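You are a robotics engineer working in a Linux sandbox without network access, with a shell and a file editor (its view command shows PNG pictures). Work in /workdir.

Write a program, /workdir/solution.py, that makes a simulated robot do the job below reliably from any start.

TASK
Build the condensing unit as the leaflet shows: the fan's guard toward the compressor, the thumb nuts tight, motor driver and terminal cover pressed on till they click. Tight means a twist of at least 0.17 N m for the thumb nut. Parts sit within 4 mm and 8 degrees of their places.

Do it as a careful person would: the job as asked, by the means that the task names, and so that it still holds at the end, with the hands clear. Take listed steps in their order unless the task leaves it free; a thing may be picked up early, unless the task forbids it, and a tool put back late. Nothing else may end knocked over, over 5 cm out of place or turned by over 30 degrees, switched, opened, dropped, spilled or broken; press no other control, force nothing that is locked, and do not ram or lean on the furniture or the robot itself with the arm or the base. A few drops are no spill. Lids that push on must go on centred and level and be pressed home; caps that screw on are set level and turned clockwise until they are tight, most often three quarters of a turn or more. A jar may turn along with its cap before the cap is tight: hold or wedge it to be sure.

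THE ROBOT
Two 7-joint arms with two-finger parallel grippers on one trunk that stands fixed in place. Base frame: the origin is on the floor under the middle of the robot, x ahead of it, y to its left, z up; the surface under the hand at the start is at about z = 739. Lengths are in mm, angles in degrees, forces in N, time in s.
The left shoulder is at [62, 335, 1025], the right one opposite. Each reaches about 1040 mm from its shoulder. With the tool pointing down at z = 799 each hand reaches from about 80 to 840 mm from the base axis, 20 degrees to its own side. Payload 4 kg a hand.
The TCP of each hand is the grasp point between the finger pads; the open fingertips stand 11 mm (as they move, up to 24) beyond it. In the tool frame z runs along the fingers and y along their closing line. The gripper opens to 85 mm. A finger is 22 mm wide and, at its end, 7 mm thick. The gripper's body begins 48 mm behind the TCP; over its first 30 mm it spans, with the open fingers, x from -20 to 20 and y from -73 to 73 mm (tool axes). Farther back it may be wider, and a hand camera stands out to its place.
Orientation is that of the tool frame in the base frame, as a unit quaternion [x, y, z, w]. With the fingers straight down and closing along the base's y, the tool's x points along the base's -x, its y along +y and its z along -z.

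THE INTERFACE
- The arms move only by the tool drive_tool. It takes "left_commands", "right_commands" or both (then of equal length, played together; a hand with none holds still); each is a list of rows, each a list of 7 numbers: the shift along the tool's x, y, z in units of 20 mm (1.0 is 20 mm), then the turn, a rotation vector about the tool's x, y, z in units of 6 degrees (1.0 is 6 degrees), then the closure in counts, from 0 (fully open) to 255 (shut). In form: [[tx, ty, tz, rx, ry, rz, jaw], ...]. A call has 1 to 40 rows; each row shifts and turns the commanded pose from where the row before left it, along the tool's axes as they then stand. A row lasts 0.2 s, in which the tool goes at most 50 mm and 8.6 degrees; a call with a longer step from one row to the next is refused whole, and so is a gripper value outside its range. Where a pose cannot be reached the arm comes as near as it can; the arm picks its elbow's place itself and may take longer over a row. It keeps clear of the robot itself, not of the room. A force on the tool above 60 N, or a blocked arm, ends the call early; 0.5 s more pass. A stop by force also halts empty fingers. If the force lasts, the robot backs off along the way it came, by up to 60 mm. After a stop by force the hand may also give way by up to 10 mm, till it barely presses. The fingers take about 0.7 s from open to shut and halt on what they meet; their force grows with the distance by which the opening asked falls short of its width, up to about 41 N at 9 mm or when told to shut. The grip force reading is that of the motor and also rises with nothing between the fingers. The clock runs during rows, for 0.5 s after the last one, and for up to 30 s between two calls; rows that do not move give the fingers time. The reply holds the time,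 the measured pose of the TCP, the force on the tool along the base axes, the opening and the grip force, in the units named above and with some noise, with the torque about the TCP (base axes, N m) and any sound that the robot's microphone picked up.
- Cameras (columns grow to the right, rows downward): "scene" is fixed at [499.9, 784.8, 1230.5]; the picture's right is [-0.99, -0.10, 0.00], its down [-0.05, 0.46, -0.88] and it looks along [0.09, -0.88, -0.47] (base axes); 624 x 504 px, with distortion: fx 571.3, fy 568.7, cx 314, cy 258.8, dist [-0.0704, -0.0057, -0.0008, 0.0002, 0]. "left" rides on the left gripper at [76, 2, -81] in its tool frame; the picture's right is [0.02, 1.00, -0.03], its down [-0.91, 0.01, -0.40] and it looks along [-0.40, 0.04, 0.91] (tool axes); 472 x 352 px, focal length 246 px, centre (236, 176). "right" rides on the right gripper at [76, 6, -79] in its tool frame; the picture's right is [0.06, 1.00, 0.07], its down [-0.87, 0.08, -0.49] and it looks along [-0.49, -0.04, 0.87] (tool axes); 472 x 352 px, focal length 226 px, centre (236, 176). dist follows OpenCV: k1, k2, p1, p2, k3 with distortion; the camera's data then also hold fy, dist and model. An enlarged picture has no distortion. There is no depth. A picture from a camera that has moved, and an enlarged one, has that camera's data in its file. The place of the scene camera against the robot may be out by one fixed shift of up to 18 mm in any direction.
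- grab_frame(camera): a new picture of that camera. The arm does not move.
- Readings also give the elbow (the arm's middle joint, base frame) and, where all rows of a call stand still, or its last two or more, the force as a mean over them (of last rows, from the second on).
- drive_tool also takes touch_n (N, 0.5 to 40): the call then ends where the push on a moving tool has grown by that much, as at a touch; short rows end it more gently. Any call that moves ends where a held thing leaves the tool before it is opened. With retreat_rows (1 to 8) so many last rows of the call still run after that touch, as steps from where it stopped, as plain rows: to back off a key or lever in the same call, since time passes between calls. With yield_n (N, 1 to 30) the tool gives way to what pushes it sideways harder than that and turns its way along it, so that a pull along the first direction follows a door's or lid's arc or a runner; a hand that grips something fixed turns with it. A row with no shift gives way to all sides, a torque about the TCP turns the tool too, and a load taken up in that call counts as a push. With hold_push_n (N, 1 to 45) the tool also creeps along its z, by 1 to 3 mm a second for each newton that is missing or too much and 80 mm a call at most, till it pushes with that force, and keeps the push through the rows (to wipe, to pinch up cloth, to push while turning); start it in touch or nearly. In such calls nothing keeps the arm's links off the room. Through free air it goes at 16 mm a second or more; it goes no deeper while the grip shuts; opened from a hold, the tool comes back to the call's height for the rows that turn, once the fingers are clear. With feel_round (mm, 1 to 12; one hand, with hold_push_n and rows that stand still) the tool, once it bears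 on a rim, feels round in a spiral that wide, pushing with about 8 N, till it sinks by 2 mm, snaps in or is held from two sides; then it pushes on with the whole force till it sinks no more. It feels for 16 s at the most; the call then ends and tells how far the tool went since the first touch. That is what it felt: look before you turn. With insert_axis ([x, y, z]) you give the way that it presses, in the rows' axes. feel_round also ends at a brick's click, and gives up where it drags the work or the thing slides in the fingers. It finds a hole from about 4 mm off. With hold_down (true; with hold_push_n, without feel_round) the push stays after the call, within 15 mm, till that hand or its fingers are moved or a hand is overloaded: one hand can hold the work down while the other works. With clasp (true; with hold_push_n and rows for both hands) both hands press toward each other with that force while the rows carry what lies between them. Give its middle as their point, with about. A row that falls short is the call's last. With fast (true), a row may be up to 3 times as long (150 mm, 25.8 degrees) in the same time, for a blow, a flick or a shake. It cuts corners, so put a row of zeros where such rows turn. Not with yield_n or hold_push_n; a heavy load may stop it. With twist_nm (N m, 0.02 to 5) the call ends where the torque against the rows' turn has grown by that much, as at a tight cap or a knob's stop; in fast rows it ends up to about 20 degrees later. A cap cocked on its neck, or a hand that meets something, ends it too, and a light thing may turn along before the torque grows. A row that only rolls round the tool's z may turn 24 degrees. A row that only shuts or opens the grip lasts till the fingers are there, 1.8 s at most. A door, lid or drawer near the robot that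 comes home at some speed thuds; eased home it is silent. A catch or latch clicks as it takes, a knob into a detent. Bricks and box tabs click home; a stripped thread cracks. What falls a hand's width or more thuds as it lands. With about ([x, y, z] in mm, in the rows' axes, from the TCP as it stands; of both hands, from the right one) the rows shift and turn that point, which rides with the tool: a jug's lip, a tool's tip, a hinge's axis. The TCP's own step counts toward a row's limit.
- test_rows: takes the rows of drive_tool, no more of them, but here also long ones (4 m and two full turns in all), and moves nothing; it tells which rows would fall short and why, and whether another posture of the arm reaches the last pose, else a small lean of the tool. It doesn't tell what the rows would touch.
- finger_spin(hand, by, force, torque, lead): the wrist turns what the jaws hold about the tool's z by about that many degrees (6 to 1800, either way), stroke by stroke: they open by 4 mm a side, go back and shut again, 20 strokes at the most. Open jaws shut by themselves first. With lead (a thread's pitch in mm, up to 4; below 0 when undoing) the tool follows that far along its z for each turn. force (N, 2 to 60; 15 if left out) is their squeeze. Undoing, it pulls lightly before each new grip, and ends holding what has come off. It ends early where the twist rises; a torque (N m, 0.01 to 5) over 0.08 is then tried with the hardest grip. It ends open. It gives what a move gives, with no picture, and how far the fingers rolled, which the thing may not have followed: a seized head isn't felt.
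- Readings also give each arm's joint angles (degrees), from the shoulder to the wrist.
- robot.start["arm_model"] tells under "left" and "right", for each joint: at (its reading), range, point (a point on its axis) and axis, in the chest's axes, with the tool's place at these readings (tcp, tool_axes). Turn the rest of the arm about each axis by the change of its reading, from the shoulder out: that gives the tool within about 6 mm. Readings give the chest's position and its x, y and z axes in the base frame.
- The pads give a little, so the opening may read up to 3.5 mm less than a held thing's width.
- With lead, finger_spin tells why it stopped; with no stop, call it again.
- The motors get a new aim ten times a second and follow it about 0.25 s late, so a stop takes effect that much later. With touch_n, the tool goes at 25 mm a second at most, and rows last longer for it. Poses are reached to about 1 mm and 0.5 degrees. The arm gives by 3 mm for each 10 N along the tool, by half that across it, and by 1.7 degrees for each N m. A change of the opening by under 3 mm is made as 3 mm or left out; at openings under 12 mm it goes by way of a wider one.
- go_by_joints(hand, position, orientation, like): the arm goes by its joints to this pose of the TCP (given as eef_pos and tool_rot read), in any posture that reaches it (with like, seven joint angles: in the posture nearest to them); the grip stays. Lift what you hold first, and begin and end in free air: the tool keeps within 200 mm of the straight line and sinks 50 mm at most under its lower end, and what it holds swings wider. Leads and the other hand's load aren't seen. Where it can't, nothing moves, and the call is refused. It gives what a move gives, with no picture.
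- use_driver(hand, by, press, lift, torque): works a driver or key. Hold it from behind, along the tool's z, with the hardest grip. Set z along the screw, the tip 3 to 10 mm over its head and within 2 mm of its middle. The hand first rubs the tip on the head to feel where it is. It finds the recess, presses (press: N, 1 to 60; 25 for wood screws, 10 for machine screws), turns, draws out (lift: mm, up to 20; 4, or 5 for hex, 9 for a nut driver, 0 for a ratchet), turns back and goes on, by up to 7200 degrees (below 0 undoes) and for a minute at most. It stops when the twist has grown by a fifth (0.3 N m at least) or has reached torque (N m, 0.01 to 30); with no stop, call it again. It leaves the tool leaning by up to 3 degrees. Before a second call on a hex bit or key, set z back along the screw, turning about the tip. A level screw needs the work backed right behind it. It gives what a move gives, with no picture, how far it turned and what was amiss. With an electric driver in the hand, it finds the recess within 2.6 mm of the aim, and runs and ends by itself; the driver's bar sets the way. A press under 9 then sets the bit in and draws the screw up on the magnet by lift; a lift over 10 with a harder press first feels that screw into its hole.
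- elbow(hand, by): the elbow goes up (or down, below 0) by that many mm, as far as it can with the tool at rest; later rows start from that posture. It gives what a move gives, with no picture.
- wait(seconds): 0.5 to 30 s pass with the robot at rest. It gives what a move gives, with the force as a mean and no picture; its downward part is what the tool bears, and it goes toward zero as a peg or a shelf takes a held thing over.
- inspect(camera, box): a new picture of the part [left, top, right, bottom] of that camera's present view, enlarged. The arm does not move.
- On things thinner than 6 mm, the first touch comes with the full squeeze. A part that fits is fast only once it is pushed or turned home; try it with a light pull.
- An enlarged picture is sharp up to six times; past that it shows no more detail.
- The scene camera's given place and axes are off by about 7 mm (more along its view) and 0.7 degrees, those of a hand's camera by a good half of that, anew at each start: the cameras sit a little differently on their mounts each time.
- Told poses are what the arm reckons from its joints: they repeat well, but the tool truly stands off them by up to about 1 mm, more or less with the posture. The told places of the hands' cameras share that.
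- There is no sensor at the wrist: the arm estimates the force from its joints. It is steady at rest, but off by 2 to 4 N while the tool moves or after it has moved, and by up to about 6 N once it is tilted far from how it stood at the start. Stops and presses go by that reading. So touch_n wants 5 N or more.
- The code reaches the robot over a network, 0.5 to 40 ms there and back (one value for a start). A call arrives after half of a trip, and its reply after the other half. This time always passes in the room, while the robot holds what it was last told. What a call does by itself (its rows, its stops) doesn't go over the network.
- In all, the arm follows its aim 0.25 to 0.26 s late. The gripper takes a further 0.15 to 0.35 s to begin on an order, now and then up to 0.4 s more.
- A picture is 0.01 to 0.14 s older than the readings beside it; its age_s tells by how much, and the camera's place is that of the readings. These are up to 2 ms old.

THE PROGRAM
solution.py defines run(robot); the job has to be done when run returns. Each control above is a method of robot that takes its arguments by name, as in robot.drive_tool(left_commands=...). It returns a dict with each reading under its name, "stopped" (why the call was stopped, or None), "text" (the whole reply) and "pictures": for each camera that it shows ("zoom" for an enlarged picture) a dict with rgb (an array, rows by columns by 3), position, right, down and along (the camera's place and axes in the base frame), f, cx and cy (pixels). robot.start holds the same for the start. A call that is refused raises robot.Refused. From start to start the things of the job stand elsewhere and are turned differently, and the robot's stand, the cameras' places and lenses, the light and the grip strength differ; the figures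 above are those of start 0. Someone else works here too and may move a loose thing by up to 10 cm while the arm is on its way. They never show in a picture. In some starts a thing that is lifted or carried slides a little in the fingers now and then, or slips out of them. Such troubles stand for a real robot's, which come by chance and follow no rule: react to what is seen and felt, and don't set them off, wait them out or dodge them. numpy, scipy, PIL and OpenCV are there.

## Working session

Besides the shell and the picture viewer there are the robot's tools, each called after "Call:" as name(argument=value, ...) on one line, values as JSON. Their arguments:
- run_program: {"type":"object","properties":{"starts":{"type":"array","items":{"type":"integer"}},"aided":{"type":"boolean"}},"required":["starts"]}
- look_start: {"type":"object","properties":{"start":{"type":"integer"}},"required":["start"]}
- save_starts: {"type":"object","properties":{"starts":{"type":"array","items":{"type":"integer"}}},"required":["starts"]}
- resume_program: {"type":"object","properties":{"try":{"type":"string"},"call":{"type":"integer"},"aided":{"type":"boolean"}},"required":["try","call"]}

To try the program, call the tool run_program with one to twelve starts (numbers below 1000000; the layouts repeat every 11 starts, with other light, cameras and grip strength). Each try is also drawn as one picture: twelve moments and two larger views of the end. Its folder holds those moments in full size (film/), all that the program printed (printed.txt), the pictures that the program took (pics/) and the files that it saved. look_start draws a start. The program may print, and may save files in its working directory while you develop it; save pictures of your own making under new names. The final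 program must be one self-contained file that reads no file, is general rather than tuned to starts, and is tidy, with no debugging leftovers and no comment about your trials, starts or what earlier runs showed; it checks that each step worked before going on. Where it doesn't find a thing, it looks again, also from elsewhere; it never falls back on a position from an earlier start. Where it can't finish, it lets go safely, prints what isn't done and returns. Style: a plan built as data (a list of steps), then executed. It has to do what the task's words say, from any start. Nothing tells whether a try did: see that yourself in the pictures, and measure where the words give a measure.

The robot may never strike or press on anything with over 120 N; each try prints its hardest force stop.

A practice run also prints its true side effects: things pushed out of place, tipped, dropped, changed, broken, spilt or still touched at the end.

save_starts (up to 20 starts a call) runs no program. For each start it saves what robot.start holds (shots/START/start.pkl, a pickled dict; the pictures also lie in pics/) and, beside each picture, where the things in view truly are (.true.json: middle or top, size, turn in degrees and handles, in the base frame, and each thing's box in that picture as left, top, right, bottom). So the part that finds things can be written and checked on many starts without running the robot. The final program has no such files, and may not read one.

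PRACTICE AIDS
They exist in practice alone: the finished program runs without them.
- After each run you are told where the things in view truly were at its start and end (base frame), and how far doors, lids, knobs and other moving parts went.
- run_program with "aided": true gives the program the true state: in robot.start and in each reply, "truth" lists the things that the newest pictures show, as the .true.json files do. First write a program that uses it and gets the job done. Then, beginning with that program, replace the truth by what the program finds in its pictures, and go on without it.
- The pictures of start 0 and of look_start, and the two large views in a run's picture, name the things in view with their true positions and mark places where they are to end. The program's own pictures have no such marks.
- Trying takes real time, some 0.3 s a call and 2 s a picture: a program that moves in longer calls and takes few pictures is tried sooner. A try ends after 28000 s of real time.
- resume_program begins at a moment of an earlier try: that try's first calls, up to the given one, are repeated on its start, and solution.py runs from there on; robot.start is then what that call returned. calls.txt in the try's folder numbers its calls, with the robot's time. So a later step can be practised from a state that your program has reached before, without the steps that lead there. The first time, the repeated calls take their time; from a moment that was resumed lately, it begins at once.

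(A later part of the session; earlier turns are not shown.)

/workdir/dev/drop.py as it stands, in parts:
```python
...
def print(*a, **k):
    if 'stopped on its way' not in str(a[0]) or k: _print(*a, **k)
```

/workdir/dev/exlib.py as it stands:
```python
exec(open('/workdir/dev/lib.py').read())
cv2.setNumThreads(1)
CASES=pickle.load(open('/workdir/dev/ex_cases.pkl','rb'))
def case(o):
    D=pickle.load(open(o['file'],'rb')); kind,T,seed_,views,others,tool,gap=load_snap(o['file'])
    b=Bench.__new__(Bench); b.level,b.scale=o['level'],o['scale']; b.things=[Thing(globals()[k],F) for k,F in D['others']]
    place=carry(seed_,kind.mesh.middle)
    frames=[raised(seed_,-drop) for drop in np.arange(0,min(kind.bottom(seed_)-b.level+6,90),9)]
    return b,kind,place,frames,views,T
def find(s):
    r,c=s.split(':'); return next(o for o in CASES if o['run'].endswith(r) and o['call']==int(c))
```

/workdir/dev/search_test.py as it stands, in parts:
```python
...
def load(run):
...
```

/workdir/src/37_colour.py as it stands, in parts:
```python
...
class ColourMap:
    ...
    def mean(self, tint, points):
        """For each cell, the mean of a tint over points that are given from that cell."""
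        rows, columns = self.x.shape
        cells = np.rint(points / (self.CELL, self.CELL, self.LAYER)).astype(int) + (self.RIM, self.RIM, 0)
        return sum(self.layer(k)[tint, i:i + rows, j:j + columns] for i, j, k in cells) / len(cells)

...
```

```bash
cd /workdir && cat src/20_models.py src/50_bench.py
```

```text
# ---------------------------------------------------------------- the parts and the hand

COMPRESSOR_SEAT = pose((78, 18, 28))
FEET = [pose(yaw=angle) @ pose((62, 0, 0)) for angle in (120, 0, 240)]
STUDS = [(COMPRESSOR_SEAT @ foot)[:2, 3] for foot in FEET]
SLOT = pose((-75, 20, 0))
RING = pose((-22, -68, 0))


def port(x, y, top, neck):
    return lathe([(5, top - 12 - neck), (5, top - 14), (7.6, top - 12), (7.6, top), (5.7, top), (4.5, top - 1.3),
                  (4.5, top - 10), (0, top - 10)], "copper", pose((x, y, 0)), 24)


def pan_mesh():
    def cup(bore, frame):
        return lathe([(bore + 3, 12), (bore + 3, 32), (bore + 1.3, 32), (bore, 29), (bore, 12), (bore - 1, 12)],
                     "grey", frame)

    def walls(x, y, top, colour, frame):
        shape = [(4, 12), (3, 12), (3, top - 0.3), (1.5, top), (0, top - 3), (0, 12), (-1, 12)]
        return oblong([(x + out, y + out, z) for out, z in shape], colour, frame)

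    studs = [lathe([(3.95, 12), (3.95, 41.4), (2.75, 43), (0, 43)], "grey", pose((x, y, 0)), 16) for x, y in STUDS]
    return Mesh(bevelled(160, 100, 12, 2.6, "white"), *studs,
                cup(11.7, pose((-109, 80, 0))), cup(11.7, pose((-109, -40, 0))), cup(20.8, RING),
                walls(13.3, 46.8, 30, "grey", SLOT), walls(35.5, 13.5, 20, "black", pose((112, -76, 0))),
                block(40, 8, 11, 12.1, "blue", pose((-100, -86, 0))))


def mount_mesh():
    return Mesh(lathe([(4.45, 0), (13.85, 0), (13.85, 5), (12.4, 8), (13.85, 11), (13.85, 16), (4.45, 16), (4.45, 0),
                       (5, 0)], "black"))


def nut_mesh():
    return Mesh(lathe([(4, 0), (6.9, 0), (7.9, 1), (7.9, 5), (10.6, 5), (12.15, 6.2), (12.15, 14.6), (10.6, 16),
                       (4, 16), (4, 0), (5, 0)], "yellow"))


def cover_mesh():
    return Mesh(lathe([(0, 10), (9.2, 10), (9.2, 1.3), (10.35, 0), (12.65, 0), (12.65, 16.8), (11.45, 18), (0, 18)],
                      "yellow"))


def receiver_mesh():
    return Mesh(lathe([(0, 0), (20, 0), (20, 89), (16, 100), (5, 106)], "red"), port(0, 0, 130, 12))


def compressor_mesh():
    eyes = [lathe([(4.5, 0), (11.7, 0), (11.7, 4), (4.5, 4), (4.5, 0), (5, 0)], "black", foot, 24) for foot in FEET]
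    legs = [prism([(-47, -19.1), (-5.5, -10.1), (-5.5, 10.1), (-47, 19.1)], 0, 4, "black", foot) for foot in FEET]
    return Mesh(*eyes, *legs, port(-16, 8, 114, 22),
                lathe([(0, 2), (27.9, 2), (27.9, 67), (28.4, 68.3), (28.4, 73), (25, 82), (0, 83)], "black"),
                lathe([(9, 80), (9, 91.2), (8, 92.2), (0, 92.2)], "yellow", pose((11, -6, 0))),
                lathe([(0, 18), (4, 18), (11.3, 24), (11.3, 66), (4, 72), (4, 82), (5, 82), (5, 87.3), (4, 88.3),
                       (0, 88.3)], "black black black black copper blue", pose((20, 34.6, 0)), 24))


def driver_mesh():
    fins = [block(0.85, 12, 37, 50, "grey", pose((x, 0, 0))) for x in np.linspace(-32, 32, 13)]
    return Mesh(bevelled(35, 13, 34, 2, "blue"), block(33, 12, 34, 37, "grey"),
                block(25, 13.1, 13.8, 27.2, "white"), *fins)


def condenser_mesh():
    headers = [lathe([(0, 0), (11, 0), (11, 116), (7.6, 116), (7.6, 130), (5.7, 130), (4.5, 128.7), (4.5, 120),
                      (0, 120)], "grey grey grey copper", pose((0, y, 0)), 24) for y in (-60, 60)]
    return Mesh(*headers, block(8.9, 55, 24.5, 113.6, "grey"))


def pipe_mesh(span, radius, length, colour):
    bend = [(span / 2 - 16.4 * t * t, 34 - 16.4 * (1 - t) ** 2) for t in np.linspace(0, 1, 7)]
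    half = [(span / 2, 0), *bend]
    return Mesh(tube([(-x, z) for x, z in half] + half[::-1], 3.95, "copper"),
                lathe([(3.95, -length - 7), (radius, -length), (radius, length), (3.95, length + 7)], colour,
                      pose((0, 0, 34), pitch=90), 24))


@dataclass
class Handle:
    """Where the fingers can take a part."""
    at: tuple
    width: float            # between the pads
    depth: float            # how far past its middle the fingertips go
    bearings: tuple = (0,)  # where the hand's camera may be, seen from the part
    leans: tuple = (0,)     # sideways leans of the hand that it allows
    squeeze: float = 12     # how far under the width the jaws are told to go
    lift: float = 25        # how far the hand rises till the part hangs free


@dataclass(eq=False)
class Kind:
    """A kind of thing."""
    name: str
    mesh: Mesh
    period: float               # the turn after which it looks the same, 0 if it is round
    handles: tuple = ()
    rests: tuple = ((0, 0),)    # how it can rest on the bench, the best way first: tipped by how much, and which way
    pegs: tuple = ((0, 0, 0),)  # the points that have to meet the seat
    flip: float = 360           # the roll after which it looks the same
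    weight: float = 0           # N, where it matters
    slender: bool = False       # it can roll between the pads, and its ends need a closer look

    def __post_init__(self):
        self.points = self.mesh.scatter(int(min(self.mesh.areas.sum() / 14, 7000)))[0]
        rolls, yaws = np.arange(0, 360, self.flip), np.arange(0, 360, self.period or 15)
        self.turns = np.array([pose(self.mesh.middle * UP, yaw, roll=roll) @ pose(-self.mesh.middle * UP)
                               for roll in rolls for yaw in yaws])

    def bottom(self, frame):
        return carry(frame, self.mesh.quads)[..., 2].min()

    def stance(self, scale, tip=0, way=0):
        """Its frame when it rests on the origin, tipped like that."""
        frame = sized(pose(pitch=tip) @ pose(yaw=-way), scale) @ pose(-self.mesh.middle * UP)
        return raised(frame, -self.bottom(frame))

    def period_in(self, frame):
        """The turn about the vertical after which it looks the same."""
        return self.period if abs(tilt_of(frame) - 90) > 85 else 360


UPRIGHT, ON_SIDE, UPSIDE_DOWN = (0, 0), (90, 0), (180, 0)
EIGHTHS = 0, -22.5, 22.5, -45, 45

PAN = Kind("base pan", pan_mesh(), 360)
BOARD = Kind("parts board", Mesh(block(90, 120, 0, 15, "wood")), 180)
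MOUNT = Kind("mount", mount_mesh(), 0,
             handles=(Handle((0, 0, 11), 27, 8, squeeze=5), Handle((0, 0, 8), 16, 4, leans=(90,), squeeze=5)),
             rests=(UPRIGHT, ON_SIDE), flip=180)
NUT = Kind("thumb nut", nut_mesh(), 0,
           handles=(Handle((0, 0, 12), 24.5, 8), Handle((0, 0, 4), 24.5, 10.5), Handle((0, 0, 8), 16, 5, leans=(90,))),
           rests=(UPRIGHT, ON_SIDE, UPSIDE_DOWN, (45, 0)))
COVER = Kind("terminal cover", cover_mesh(), 0,
             handles=(Handle((0, 0, 13), 25.3, 7), Handle((0, 0, 5), 25.3, 10), Handle((0, 0, 9), 18, 4, leans=(90,))),
             rests=(UPRIGHT, ON_SIDE, UPSIDE_DOWN))
COMPRESSOR = Kind("compressor", compressor_mesh(), 360,
                  handles=(Handle((0, 0, 66), 56, 14, (*range(15, 106, 15), *range(195, 286, 15))),),
                  rests=(UPRIGHT, (102, 180), (102, 300), (92, 45), (92, 75)),
                  pegs=tuple(foot[:3, 3] for foot in FEET), weight=7)
DRIVER = Kind("motor driver", driver_mesh(), 180,
              handles=(Handle((0, 0, 30), 26, 14), Handle((0, 0, 22), 70, 9, (90,))),
              rests=(UPRIGHT, ON_SIDE, (90, 90), UPSIDE_DOWN), pegs=((-35, 0, 0), (35, 0, 0)))
FAN = Kind("fan", Mesh(block(12.5, 46, 0, 92, "black")), 360,
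           handles=(Handle((0, 0, 78), 25, 18, (90, 270)),),
           rests=(UPRIGHT, ON_SIDE), pegs=((0, -46, 0), (0, 46, 0)), flip=90)
RECEIVER = Kind("receiver", receiver_mesh(), 0, handles=(Handle((0, 0, 84), 40, 12),), rests=(UPRIGHT, ON_SIDE))
CONDENSER = Kind("condenser", condenser_mesh(), 180,
                 handles=(Handle((0, 0, 107), 18, 12, (90,)),
                          Handle((0, 60, 129.5), 15.2, 6.5, (0, 180), squeeze=4, lift=130)),
                 rests=(UPRIGHT, ON_SIDE), pegs=((0, -60, 0), (0, 60, 0)))
LIQUID_PIPE = Kind("liquid pipe", pipe_mesh(91.4, 10.9, 20, "black"), 180,
                   handles=(Handle((0, 0, 34), 21, 14, leans=EIGHTHS), Handle((45.7, 0, 11), 7.5, 6, (90, 270))),
                   rests=((90, 90),), pegs=((-45.7, 0, 0), (45.7, 0, 0)), slender=True)
DISCHARGE_PIPE = Kind("discharge pipe", pipe_mesh(179.3, 8.9, 28, "copper"), 180,
                      handles=(Handle((0, 0, 34), 17.5, 14, leans=EIGHTHS), Handle((89.65, 0, 11), 7.5, 6, (90, 270))),
                      rests=((90, 90),), pegs=((-89.65, 0, 0), (89.65, 0, 0)), slender=True)

WIDE = 85.0


def fingertip(gap):
    """How far the fingertips stand beyond the TCP; they swing on links."""
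    return np.sqrt(57.5 ** 2 - (gap / 2 - 5.5) ** 2) - 32.8


def pads_mesh(gap):
    tip, arc = fingertip(gap), np.radians(np.linspace(0, 90, 5))
    half = [(11, tip - 37.5), *zip(6.1 + 4.9 * np.cos(arc), tip - 4.9 + 4.9 * np.sin(arc))]
    outline = half + [(-x, z) for x, z in half[::-1]]
    rings = [np.array([(x, -gap / 2 - y, z) for x, z in outline]) for y in (0.1, 2.05, 6.7)]
    rings = [0 * rings[0] + rings[0].mean(0), *rings, 0 * rings[-1] + rings[-1].mean(0)]
    return Mesh(*[(carry(pose(yaw=yaw), rings), "black black grey") for yaw in (0, 180)])


@lru_cache(maxsize=None)
def fingers_mesh(gap, pads=True):
    """What the fingers hide from the hand's camera."""
    tip, y, lofts = fingertip(gap), gap / 2, []
    for side in (pose(), pose(yaw=180)):
        links = [(y + 1, tip - 40), (5, -85), (75, -90), (y + 33, tip - 46), (y + 10, tip - 37)]
        lofts += [block(8, 4, tip - 45, tip - 5, "black", side @ pose((0, y + 10.6, 0))),
                  prism(links, -16, 16, "black", side @ pose(yaw=90, roll=90))]
        if pads:
            lofts.append(block(12, 4.2, tip - 38, tip + 0.8, "black", side @ pose((0, y + 3.4, 0))))
    return Mesh(*lofts)


def hand_boxes(gap):
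    """Boxes round the half of the hand with y above 0, as their low and high corners."""
    tip, y = fingertip(gap), gap / 2
    return np.array([[(-11, y, tip - 38), (11, y + 7, tip + 1)],
                     [(-7, y + 7, tip - 38), (7, y + 14, tip - 5)],
                     [(-14, y + 1, tip - 50), (14, y + 16, tip - 37)],
                     [(-15, y, tip - 60), (15, y + 33, tip - 43)],
                     [(-18, y / 2 + 4, -60), (18, y / 2 + 50, tip - 60)],
                     [(-20, 0, -95), (20, 30, -48)],
                     [(-16, 0, -95), (16, y / 4 + 63, -58)],
                     [(-52, 0, -122), (0, 16, -84)],
                     [(30, 0, -128), (106, 21, -76)],
                     [(0, 0, -170), (74, 48, -140)],
                     [(-42, 0, -330), (42, 42, -95)]]).transpose(1, 0, 2)


@lru_cache(maxsize=None)
def hand_points(gap, spacing=40):
    """Points all over the hand."""
    grids = [[np.linspace(low, high, int((high - low) / spacing) + 2) for low, high in box]
             for box in hand_boxes(gap).transpose(1, 2, 0)[1:]]
    return np.r_[np.unique(pads_mesh(gap).quads.reshape(-1, 3), axis=0),
                 [(x, side * y, z) for grid in grids for x, y, z, side in itertools.product(*grid, (1, -1))]]


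def hand_clearance(tool, gap, points):
    """The least distance from the hand to any of the points, up to 40 mm."""
    local = carry(inv(tool), points)
    local[:, 1] = np.abs(local[:, 1])
    local = local[(local[:, 2] < 65) & (local[:, 1] < 115) & (np.abs(local[:, 0] - 25) < 120), None]
    low, high = hand_boxes(gap)
    outside = np.maximum(np.maximum(low - local, local - high), 0)
    return float(np.sqrt((outside ** 2).sum(2).min(initial=1600)))


# ---------------------------------------------------------------- what stands on the bench

PROOF = 0.55    # the share of a thing's edges that has to show
# How far a thing may have sunk, shifted and swung in the fingers, the likeliest first, and how long that is tried.
SLIDES = [((0, 1.5, 3, 4.5), [0], [0], 6),
          (range(0, 25, 2), [0], (0, -5, 5), 15),
          (range(0, 28, 3), range(-12, 13, 3), [0], 15),
          ((0, 4), [0], range(-90, 90, 4), 30)]


@dataclass(eq=False)
class Thing:
    kind: Kind
    frame: np.ndarray       # with the scale
    seat: object = None     # where it sits in the unit
    fast: bool = False      # clicked home or screwed tight
    astray: bool = False    # its frame is not to be trusted

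    @property
    def at(self):
        return self.frame[:3, 3]

    @property
    def middle(self):
        return carry(self.frame, self.kind.mesh.middle)

    @property
    def points(self):
        return carry(self.frame, self.kind.points)

    @property
    def corners(self):
        return carry(self.frame, self.kind.mesh.corners)


class Bench:
    """Where everything is, and how the arms get about among it."""

    def __init__(self, robot):
        self.arms = [Arm(robot, name) for name in ("left", "right")]
        self.level, self.scale = 739.0, None
        self.things = []
        self.ground = []                    # places where things have stood
        self.clues = defaultdict(list)      # for each kind of part: a place, a radius, and the odds that one is there

    def add(self, kind, frame):
        self.things.append(Thing(kind, frame))
        self.ground.append(self.things[-1].middle[:2])
        return self.things[-1]

    def all(self, kind):
        return [thing for thing in self.things if thing.kind is kind]

    def first(self, kind):
        if not self.all(kind):
            raise Trouble(f"the {kind.name} was not found")
        return self.all(kind)[0]

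    def solids(self, *but):
        return [(thing.kind.mesh, thing.frame) for thing in self.things if thing not in but]

    def obstacles(self, *but):
        return np.concatenate([[(0, 0, self.level)]] + [thing.points for thing in self.things if thing not in but])

    def free_spots(self, thing, stance):
        """Places on the bench with room for a thing in that stance and for the fingers, the handiest first."""
        pan = self.first(PAN)
        hull = cv2.convexHull(np.array([*self.ground, *pan.corners[:, :2] * 0.8 + pan.at[:2] * 0.2], np.float32))
        spots = np.array([(x, y, self.level) for x in range(300, 1000, 20) for y in range(-1000, 1000, 20)
                          if cv2.pointPolygonTest(hull, (x, y), True) > 15])
        radius = np.linalg.norm(carry(stance, thing.kind.points)[:, :2], axis=1).max()
        room = cKDTree(self.obstacles(thing)[:, :2]).query(spots[:, :2])[0] - radius
        near, onward, *out = (np.linalg.norm((spots - place)[:, :2], axis=1)
                              for place in (thing.middle, pan.at, *[arm.shoulder for arm in self.arms]))
        costs = near + onward / 2 + 3 * np.maximum(np.min(out, 0) - 600, 0) + 5 * np.maximum(60 - room, 0)
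        chosen = []
        for k in np.argsort(costs):
            if room[k] > 25 and all(norm(spots[k] - spot) > 50 for spot in chosen):
                chosen.append(spots[k])
        return chosen

    def shift(self, thing, frame):
        """Notes a thing's new frame; the pan takes along what is built on it."""
        change = frame @ inv(thing.frame)
        for other in self.things:
            if other is thing or (other.seat and thing.kind is PAN):
                other.frame = change @ other.frame

    def skyline(self, arm):
        """A function that tells how high a tool frame has to be for the hand and its load to clear everything."""
        def cells(points):
            return tuple(np.clip(points[:, :2] // 10 + 150, 0, 299).astype(int).T)

        def height(tool):
            placed = carry(tool, body)
            return tool[2, 3] + (tops[cells(placed)] - placed[:, 2]).max() + (20 if arm.load else 45)

        obstacles, tops = self.obstacles(arm.load), np.full((300, 300), self.level)
        np.maximum.at(tops, cells(obstacles), obstacles[:, 2])
        tops = cv2.dilate(tops, cv2.getStructuringElement(cv2.MORPH_ELLIPSE, (7, 7)))
        body = hand_points(round(max(arm.gap, arm.opening)))
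        if arm.load:
            body = np.r_[body, carry(arm.hold, arm.load.kind.points)]
        return height

    def route(self, arm, goal):
        """Tool frames up, and then across and down to the goal. A load is carried no higher than it has to be."""
        def at(tool, z):
            return arm.within_reach(raised(tool, z - tool[2, 3]))

        height, ends = self.skyline(arm), (arm.tool, goal)
        across = arm.swing(*ends)
        needs = np.array([max(tool[2, 3], height(tool), height(at(tool, height(tool)))) for tool in across])
        steps = np.abs(np.subtract.outer(*[np.arange(len(across))] * 2))
        heights = (needs - (25 if arm.load else 6) * np.maximum(steps - 1, 0)).max(1)
        up, down = ([at(tool, z) for z in np.linspace(tool[2, 3], top, 4)] for tool, top in zip(ends, heights[[0, -1]]))
        return up[1:], [*map(at, across[1:], heights[1:]), *down[2::-1]]

    def travel(self, arm, goal):
        for other in self.arms:
            if other is not arm and not other.load:
                self.park(other)
        self.follow(arm, goal)

    def park(self, arm):
        """Brings an arm home. If its joints have strayed, they are set right high over the bench."""
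        if not arm.at_home:
            with suppress(Trouble):
                self.follow(arm, arm.home)
        if not arm.at_home and arm.move(raised(arm.tool, max(self.level + 240 - arm.tool[2, 3], 0))):
            arm.unwind()

    def follow(self, arm, goal):
        """Takes the route to the goal, and a new one from wherever the arm falls short of it."""
        for _ in range(3):
            up, onward = self.route(arm, goal)
            legs = [up, onward] if arm.load and arm.load.kind.weight else [up + onward]
            if all(arm.move(*tools, pace=30 if arm.load else 45, rest=2) for tools in legs):
                return
            if arm.reply["stopped"] or arm.load and not arm.grips:
                break
        raise Trouble(f"the {arm.name} arm was stopped on its way")

    def nearer_arm(self, place):
        return min(self.arms, key=lambda arm: norm(arm.shoulder - place))

    def overlook(self, place, height=300.0, slack=130.0, lean=0.0):
        """Brings the nearer arm's camera over a place, unless it is there already; gives that arm."""
        arm = self.nearer_arm(place)
        goal, arm.opening = arm.within_reach(arm.vantage(np.r_[place[:2], self.level], height, lean)), WIDE
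        if apart(arm.tool, goal) > slack:
            self.travel(arm, goal)
        return arm

    def sight(self, arm, thing, radius=7.0, turn=2.0):
        """Measures a resting thing near where it was; tells whether it is there."""
        views, others = [arm.look(thing.corners, radius + 2)], self.solids(thing)
        share, frame = locate(thing.kind, [thing.frame], views, others, radius, turn)
        dev("sight", thing.kind.name, frame[:3, 3], heading(frame[:, 0]), "moved", untwist(inv(rigid(thing.frame)) @ rigid(frame)), "support", share)  # DEV
        snap(thing.kind.name, views, [(thing.kind.mesh, frame)], others, thing.frame)  # DEV
        if share > PROOF:
            self.shift(thing, frame)
        return share > PROOF

    def sight_load(self, arm):
        """Measures how a thing lies in the fingers, in which it may have slid; tells whether it is there."""
        thing = arm.load
        mesh, others = thing.kind.mesh, self.solids(thing)
        views, roll, slack = [arm.look(thing.corners, 5)], 0.5, (3, 0, 2, 0, 3, 0)
        if thing.kind.slender:
            peg = max(thing.kind.pegs, key=lambda peg: carry(arm.hold, peg)[0])
            views.append(arm.look(carry(thing.frame, [peg, peg + mesh.high * UP]), 15))
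            roll, slack = 2, (3, 0.4, 2, 4, 3, 2)
        pivot = arm.tool @ pose((0, 0, fingertip(arm.gap) - 8))
        frame = fit(mesh, thing.frame, views, others, (2, 0.5, 0.15, roll, 1.5, 1.5, 0), pivot=pivot)
        share = support(mesh, frame, views, others)
        for *ways, rounds in SLIDES:
            slides = [raised(pivot @ pose((shift, 0, 0), pitch=swing) @ inv(pivot) @ thing.frame, -drop)
                      for drop, shift, swing in itertools.product(*ways)]
            slid = roam(mesh, slides, views, others, slack, rounds, pivot)
            dev("in hand", thing.kind.name, untwist(inv(pivot) @ frame @ inv(thing.frame) @ pivot), "support", share, "slid" if slid[0] > share + 0.06 else "", untwist(inv(pivot) @ slid[1] @ inv(thing.frame) @ pivot), slid[0])  # DEV
            if slid[0] > share + 0.06:
                share, frame = slid
            if share > 0.75:
                break
        snap("held " + thing.kind.name, views, [(mesh, frame)], others, thing.frame)  # DEV
        if share > PROOF:
            thing.frame = frame
            arm.take(thing)
        return share > PROOF
```

```bash
cd /workdir && ls runs/042_start311 runs/042_start311/film | head -40; ls shots | head -100; ls shots/3000 shots/3000/pics; ls view | head -50; cat /tmp/ex2.txt
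```

```text
runs/042_start311:
calls.txt
film
film.png
pics
printed.txt
solution.py

runs/042_start311/film:
00_0s.png
01_54s.png
02_107s.png
03_170s.png
04_245s.png
05_348s.png
06_486s.png
07_688s.png
08_977s.png
09_1144s.png
10_1339s.png
11_1550s.png
0
1
10
1001
1002
11
12
13
14
15
16
17
18
19
2
20
21
22
3
3000
3001
3002
3003
3004
3005
3006
3007
3008
3009
3010
3011
3012
3013
3014
3015
3016
3017
3018
3019
3020
3021
3022
3023
3024
3025
3026
3027
3028
3029
3030
3031
3032
3033
3034
3035
3036
3037
3038
3039
3040
3041
3042
3043
3044
3045
3046
3047
3048
3049
3050
3051
3052
3053
3054
3055
3056
3057
3058
3059
33
4
44
5
50003
55
6
66
7
700004
8
9
shots/3000:
pics
start.pkl

shots/3000/pics:
000_left.json
000_left.png
000_left.true.json
000_right.json
000_right.png
000_right.true.json
000_scene.json
000_scene.png
000_scene.true.json
a.png
b.png
c.png
comp.png
cond.png
cover.png
dis.png
driver.png
fan.png
leaf.png
liq.png
mount.png
nut.png
pan.png
panA.png
panB.png
panC.png
rec.png
s.png
sc1.png
sc2.png
slide1.png
slide2.png
survey0.png
survey9.png
```

View /workdir/runs/042_start311/film.png

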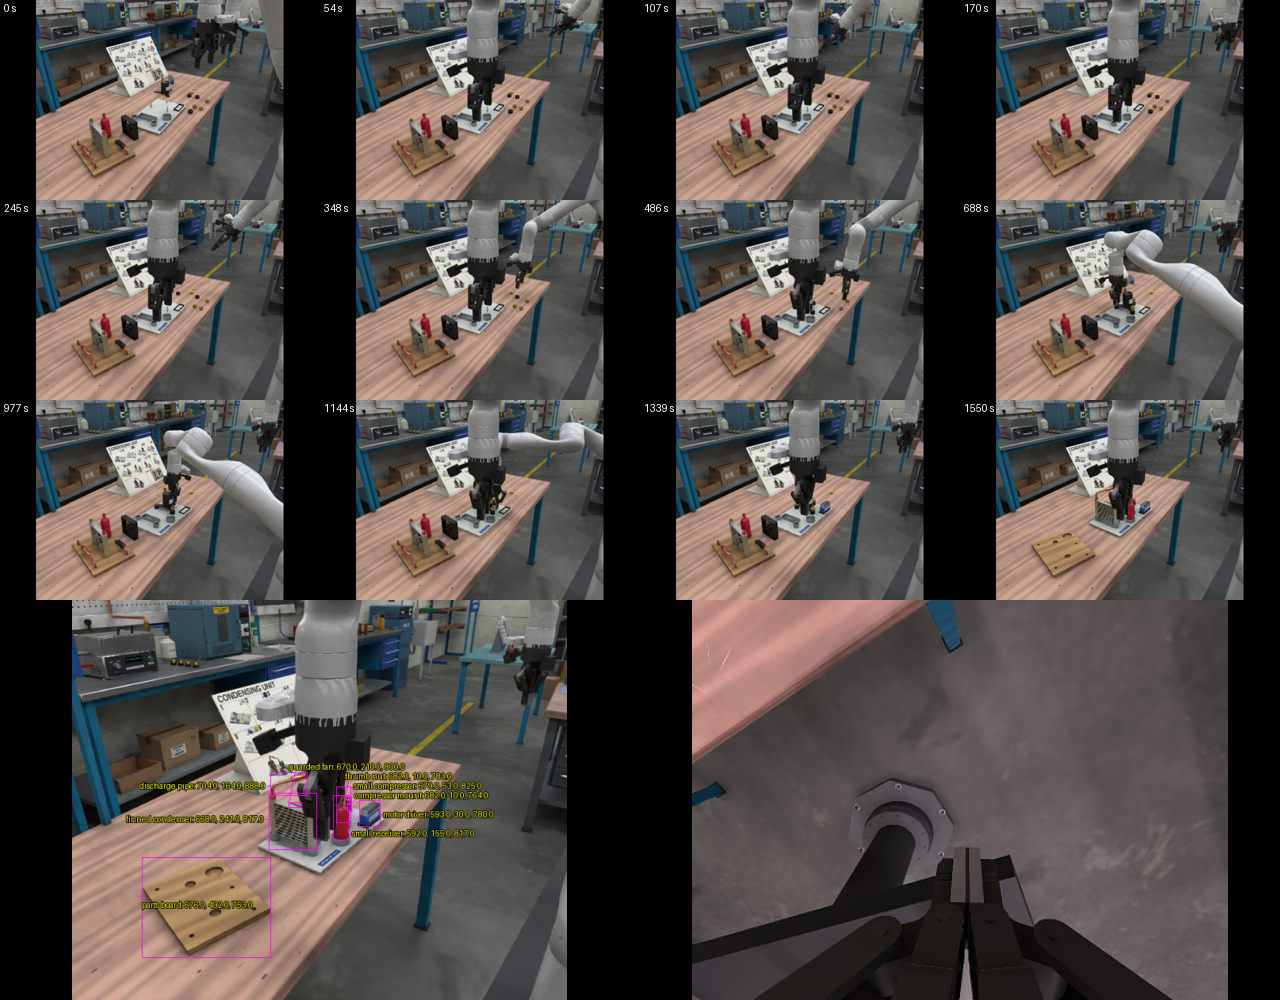

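View /workdir/view/leaf.png

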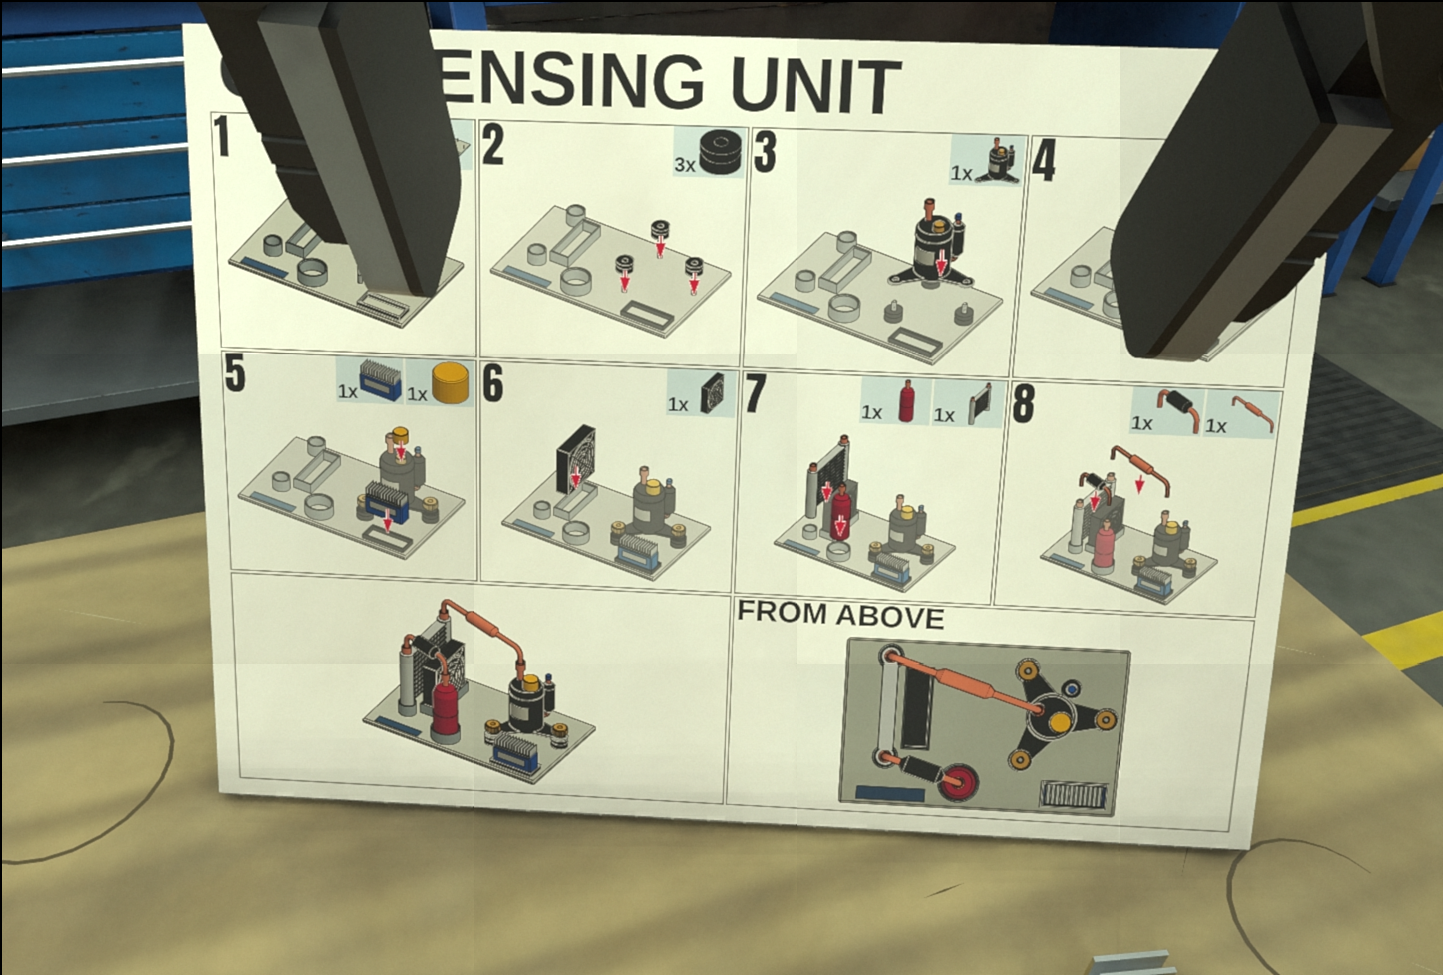

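```bash
cd /workdir && python3 - <<'E'
import json,glob
for s in (3000,3001):
    d=json.load(open(f'shots/{s}/pics/000_scene.true.json'))
    print([ (t.get('name'),t.get('box')) for t in (d if isinstance(d,list) else d.get('things',d))][:20])
E
ls runs/042_start311/pics | head -20; ls runs/042_start311/pics | wc -l; cat /tmp/ex2.txt
```

```text
[('compressor mount', [234, 368, 250, 382]), ('compressor mount', [280, 353, 296, 367]), ('compressor mount', [245, 359, 261, 374]), ('small compressor', [339, 295, 406, 363]), ('guarded fan', [279, 259, 317, 299]), ('finned condenser', [219, 235, 271, 280]), ('small receiver', [254, 240, 271, 287]), ('discharge pipe', [270, 265, 285, 276]), ('liquid pipe', [201, 271, 236, 285]), ('thumb nut', [235, 345, 248, 357]), ('thumb nut', [269, 373, 284, 386]), ('thumb nut', [345, 336, 358, 346]), ('terminal cover', [335, 385, 351, 402]), ('motor driver', [378, 354, 422, 389]), ('base pan', [244, 291, 363, 345]), ('parts board', [192, 273, 291, 295])]
[('compressor mount', [308, 281, 319, 291]), ('compressor mount', [356, 282, 368, 291]), ('compressor mount', [316, 292, 328, 303]), ('small compressor', [416, 248, 469, 308]), ('guarded fan', [345, 218, 375, 247]), ('finned condenser', [363, 198, 403, 231]), ('small receiver', [398, 201, 411, 236]), ('discharge pipe', None), ('liquid pipe', [368, 225, 384, 235]), ('thumb nut', [390, 297, 402, 305]), ('thumb nut', [346, 294, 357, 304]), ('thumb nut', [326, 306, 339, 317]), ('terminal cover', [334, 318, 346, 331]), ('motor driver', [467, 293, 504, 320]), ('base pan', [303, 244, 435, 291])]
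000_left.json
000_left.png
000_right.json
000_right.png
000_scene.json
000_scene.png
001_left.json
001_left.png
002_right.json
002_right.png
013_zoom.json
013_zoom.png
014_zoom.json
014_zoom.png
015_zoom.json
015_zoom.png
018_zoom.json
018_zoom.png
019_zoom.json
019_zoom.png
446
```

```bash
cd /workdir && cat > dev/leaves.py <<'E'
import cv2,numpy as np,sys,glob
ref=cv2.imread('view/leaf.png')
H0=cv2.getPerspectiveTransform(np.float32([(183,24),(1350,52),(1249,850),(219,793)]),np.float32([(0,0),(400,0),(400,300),(0,300)]))
flat=cv2.warpPerspective(ref,H0,(400,300),flags=cv2.INTER_AREA)
ims=[]
for s in range(3000,3060):
    im=cv2.imread(f'shots/{s}/pics/000_scene.png'); g=im.min(2)
    best=None
    for thr in (150,170,190,210):
        m=cv2.morphologyEx((g>thr).astype(np.uint8),cv2.MORPH_CLOSE,np.ones((3,3)))
        for c in cv2.findContours(m,cv2.RETR_EXTERNAL,cv2.CHAIN_APPROX_SIMPLE)[0]:
            h=cv2.convexHull(c)
            if cv2.contourArea(h)<3000: continue
            q=cv2.approxPolyDP(h,6,True)[:,0].astype(np.float32)
            if len(q)!=4: continue
            for k in range(4):
                w=cv2.warpPerspective(im,cv2.getPerspectiveTransform(np.roll(q,k,0),np.float32([(0,0),(400,0),(400,300),(0,300)])),(400,300),flags=cv2.INTER_CUBIC)
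                a,b=[cv2.GaussianBlur(x[130:290,10:390].mean(2),(0,0),5).ravel() for x in (w,flat)]
                sc=np.corrcoef(a,b)[0,1]
                if not best or sc>best[0]: best=(sc,w,cv2.contourArea(h))
    if best and best[0]>.3: ims.append((best[2],s,best[0],best[1]))
print(len(ims),[(s,round(c,2)) for _,s,c,_ in ims])
ims=sorted(ims,key=lambda x:-x[0])[:20]
cv2.imwrite('view/s.png',cv2.resize(np.vstack([np.hstack([i[3] for i in ims[r*5:r*5+5]]) for r in range(len(ims)//5)]),None,fx=.75,fy=.75,interpolation=cv2.INTER_AREA))
E
python3 dev/leaves.py; cat /tmp/ex2.txt
```

```text
27 [(3003, np.float64(0.96)), (3005, np.float64(0.98)), (3006, np.float64(0.95)), (3008, np.float64(0.92)), (3012, np.float64(0.34)), (3013, np.float64(0.35)), (3017, np.float64(0.36)), (3018, np.float64(0.98)), (3020, np.float64(0.36)), (3023, np.float64(0.94)), (3024, np.float64(0.88)), (3027, np.float64(0.95)), (3028, np.float64(0.31)), (3030, np.float64(0.86)), (3031, np.float64(0.96)), (3032, np.float64(0.89)), (3037, np.float64(0.78)), (3038, np.float64(0.94)), (3040, np.float64(0.36)), (3041, np.float64(0.35)), (3048, np.float64(0.91)), (3050, np.float64(0.35)), (3051, np.float64(0.91)), (3052, np.float64(0.92)), (3053, np.float64(0.92)), (3057, np.float64(0.76)), (3059, np.float64(0.36))]
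```

View /workdir/view/s.png

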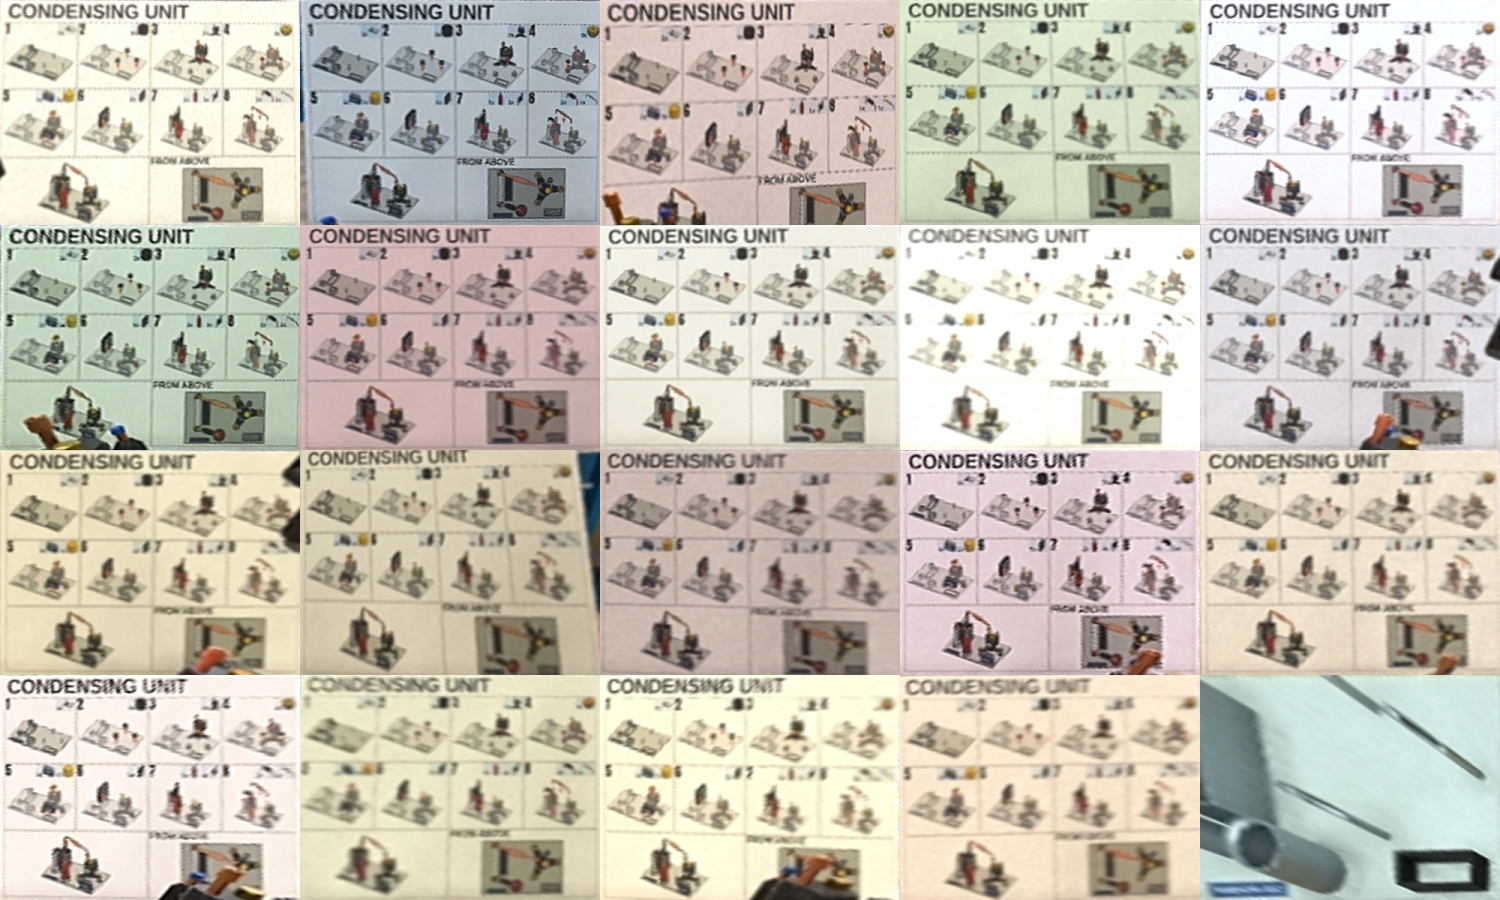

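```bash
cd /workdir && for i in $(seq 1 56); do if [ -s /tmp/ex2.txt ]; then break; else sleep 10; fi; done; sleep 2; cat /tmp/ex2.txt; ps aux | grep "ex2.py" | head -4 | cut -c1-100; ls -la dev/ex_last.txt
```

```text
agent    16486  0.0  0.0   4320  2680 ?        S    20:39   0:00 grep ex2.py
-rw-r--r-- 1 agent agent 31302 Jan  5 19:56 dev/ex_last.txt
```

```bash
cd /workdir && for d in runs/03[0-9]_start* runs/04[0-2]_start*; do n=$(grep -c Trouble $d/printed.txt); echo "$(basename $d) $n $(tail -1 $d/printed.txt | cut -c1-50)"; done | awk '{printf "%s | ", $0} NR%3==0{print ""}'; echo; for d in runs/042_start* runs/04[01]_start30* runs/03?_start3??; do [ -f $d/printed.txt ] && grep -H Trouble $d/printed.txt | cut -c6-170; done
```

```text
030_start11 0  | 031_start11 0  | 032_start200 2 The condensing unit is built. | 
032_start201 8 Not done: tighten thumb nut 2; tighten thumb nut 3 | 032_start202 4 The condensing unit is built. | 032_start203 1 The condensing unit is built. | 
033_start204 2 The condensing unit is built. | 033_start205 5 The condensing unit is built. | 033_start206 0 The condensing unit is built. | 
033_start207 1 The condensing unit is built. | 033_start208 1 The condensing unit is built. | 033_start209 0 The condensing unit is built. | 
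033_start210 7 The condensing unit is built. | 033_start212 2 The condensing unit is built. | 034_start205 0  | 
038_start220 3 The condensing unit is built. | 038_start221 0 The condensing unit is built. | 038_start222 0 The condensing unit is built. | 
038_start223 11 Not done: set the motor driver; press the motor dr | 038_start224 1 The condensing unit is built. | 038_start225 0 The condensing unit is built. | 
038_start226 1 The condensing unit is built. | 038_start227 0 The condensing unit is built. | 038_start228 0 The condensing unit is built. | 
038_start229 0 The condensing unit is built. | 038_start230 1 The condensing unit is built. | 039_start300 0 The condensing unit is built. | 
039_start301 1 The condensing unit is built. | 039_start302 0 The condensing unit is built. | 039_start303 0 The condensing unit is built. | 
039_start304 0 The condensing unit is built. | 039_start305 1 The condensing unit is built. | 039_start306 1 The condensing unit is built. | 
039_start307 0 The condensing unit is built. | 039_start308 6 The condensing unit is built. | 039_start309 0 The condensing unit is built. | 
039_start310 0 The condensing unit is built. | 040_start301 5 The condensing unit is built. | 040_start308 0 The condensing unit is built. | 
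041_start231 29 The condensing unit is built. | 041_start232 23 The condensing unit is built. | 041_start233 20 The condensing unit is built. | 
041_start234 18 The condensing unit is built. | 041_start235 14 AttributeError: 'NoneType' object has no attribute | 041_start236 13 AttributeError: 'NoneType' object has no attribute | 
041_start237 24 The condensing unit is built. | 041_start238 14 The condensing unit is built. | 041_start239 17 The condensing unit is built. | 
041_start240 16 Trouble with 'set thumb nut 3': the thumb nut has  | 041_start241 36 The condensing unit is built. | 042_start311 1 The condensing unit is built. | 
042_start312 1 The condensing unit is built. | 042_start313 0 The condensing unit is built. | 042_start314 3 The condensing unit is built. | 
042_start315 0 The condensing unit is built. | 042_start316 1 The condensing unit is built. | 042_start317 0 The condensing unit is built. | 
042_start318 0 The condensing unit is built. | 042_start319 1 The condensing unit is built. | 042_start320 3 The condensing unit is built. | 
042_start321 2 The condensing unit is built. | 042_start322 1 The condensing unit is built. | 
042_start311/printed.txt:Trouble with 'set mount 2': the fingers did not get hold of the mount.
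042_start312/printed.txt:Trouble with 'bring the studs within reach': the fingers did not get hold of the thumb nut.
042_start314/printed.txt:Trouble with 'set thumb nut 3': the fingers did not get hold of the thumb nut.
042_start314/printed.txt:Trouble with 'set the motor driver': the right arm was stopped on its way.
042_start314/printed.txt:Trouble with 'set the fan': the fan has slipped or met something.
042_start316/printed.txt:Trouble with 'set mount 1': the fingers did not get hold of the mount.
042_start319/printed.txt:Trouble with 'set mount 2': the fingers did not get hold of the mount.
042_start320/printed.txt:Trouble with 'set the receiver': the left arm was stopped on its way.
042_start320/printed.txt:Trouble with 'set the liquid pipe': the left arm was stopped on its way.
042_start320/printed.txt:Trouble with 'set the liquid pipe': the liquid pipe has slipped.
042_start321/printed.txt:Trouble with 'set mount 1': the mount has slipped or met something.
042_start321/printed.txt:Trouble with 'set thumb nut 3': the right arm was stopped on its way.
042_start322/printed.txt:Trouble with 'set the condenser': the left arm was stopped on its way.
040_start301/printed.txt:Trouble with 'bring the studs within reach': the base pan is out of reach.
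040_start301/printed.txt:Trouble with 'bring the studs within reach': the base pan is out of reach.
040_start301/printed.txt:Trouble with 'bring the studs within reach': the base pan is out of reach.
040_start301/printed.txt:Trouble with 'set the motor driver': the right arm was stopped on its way.
040_start301/printed.txt:Trouble with 'set the condenser': the condenser has slipped.
039_start301/printed.txt:Trouble with 'bring the studs within reach': the base pan is out of reach.
039_start305/printed.txt:Trouble with 'set the compressor': the compressor has slipped.
039_start306/printed.txt:Trouble with 'set the terminal cover': the compressor is not where it was.
039_start308/printed.txt:Trouble with 'set thumb nut 2': the right arm was stopped on its way.
039_start308/printed.txt:Trouble with 'set thumb nut 2': the fingers did not get hold of the thumb nut.
039_start308/printed.txt:Trouble with 'set thumb nut 2': the fingers did not get hold of the thumb nut.
039_start308/printed.txt:Trouble with 'set thumb nut 2': the right arm was stopped on its way.
039_start308/printed.txt:Trouble with 'set thumb nut 3': the right arm was stopped on its way.
039_start308/printed.txt:Trouble with 'set the discharge pipe': the left arm was stopped on its way.
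```

```bash
cd /workdir; cat /tmp/ex2.txt; ps aux | grep "ex2.py" | head -4 | cut -c1-100; ls -la dev/ex_last.txt; cmp solution.py dev/final_v4.py && echo same; tail -12 runs/041_start235/printed.txt | cut -c1-200
```

```text
agent    16884  0.0  0.0   4320  2700 ?        S    20:42   0:00 grep ex2.py
-rw-r--r-- 1 agent agent 31302 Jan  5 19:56 dev/ex_last.txt
same
Traceback (most recent call last):
  File "solution.py", line 2204, in run
    action(bench, *arguments)
    ~~~~~~^^^^^^^^^^^^^^^^^^^
  File "solution.py", line 1945, in press_home
    grip = Grips(bench, thing, thing.frame).best(thing.frame, 25)
                               ^^^^^^^^^^^
AttributeError: 'NoneType' object has no attribute 'frame'
```

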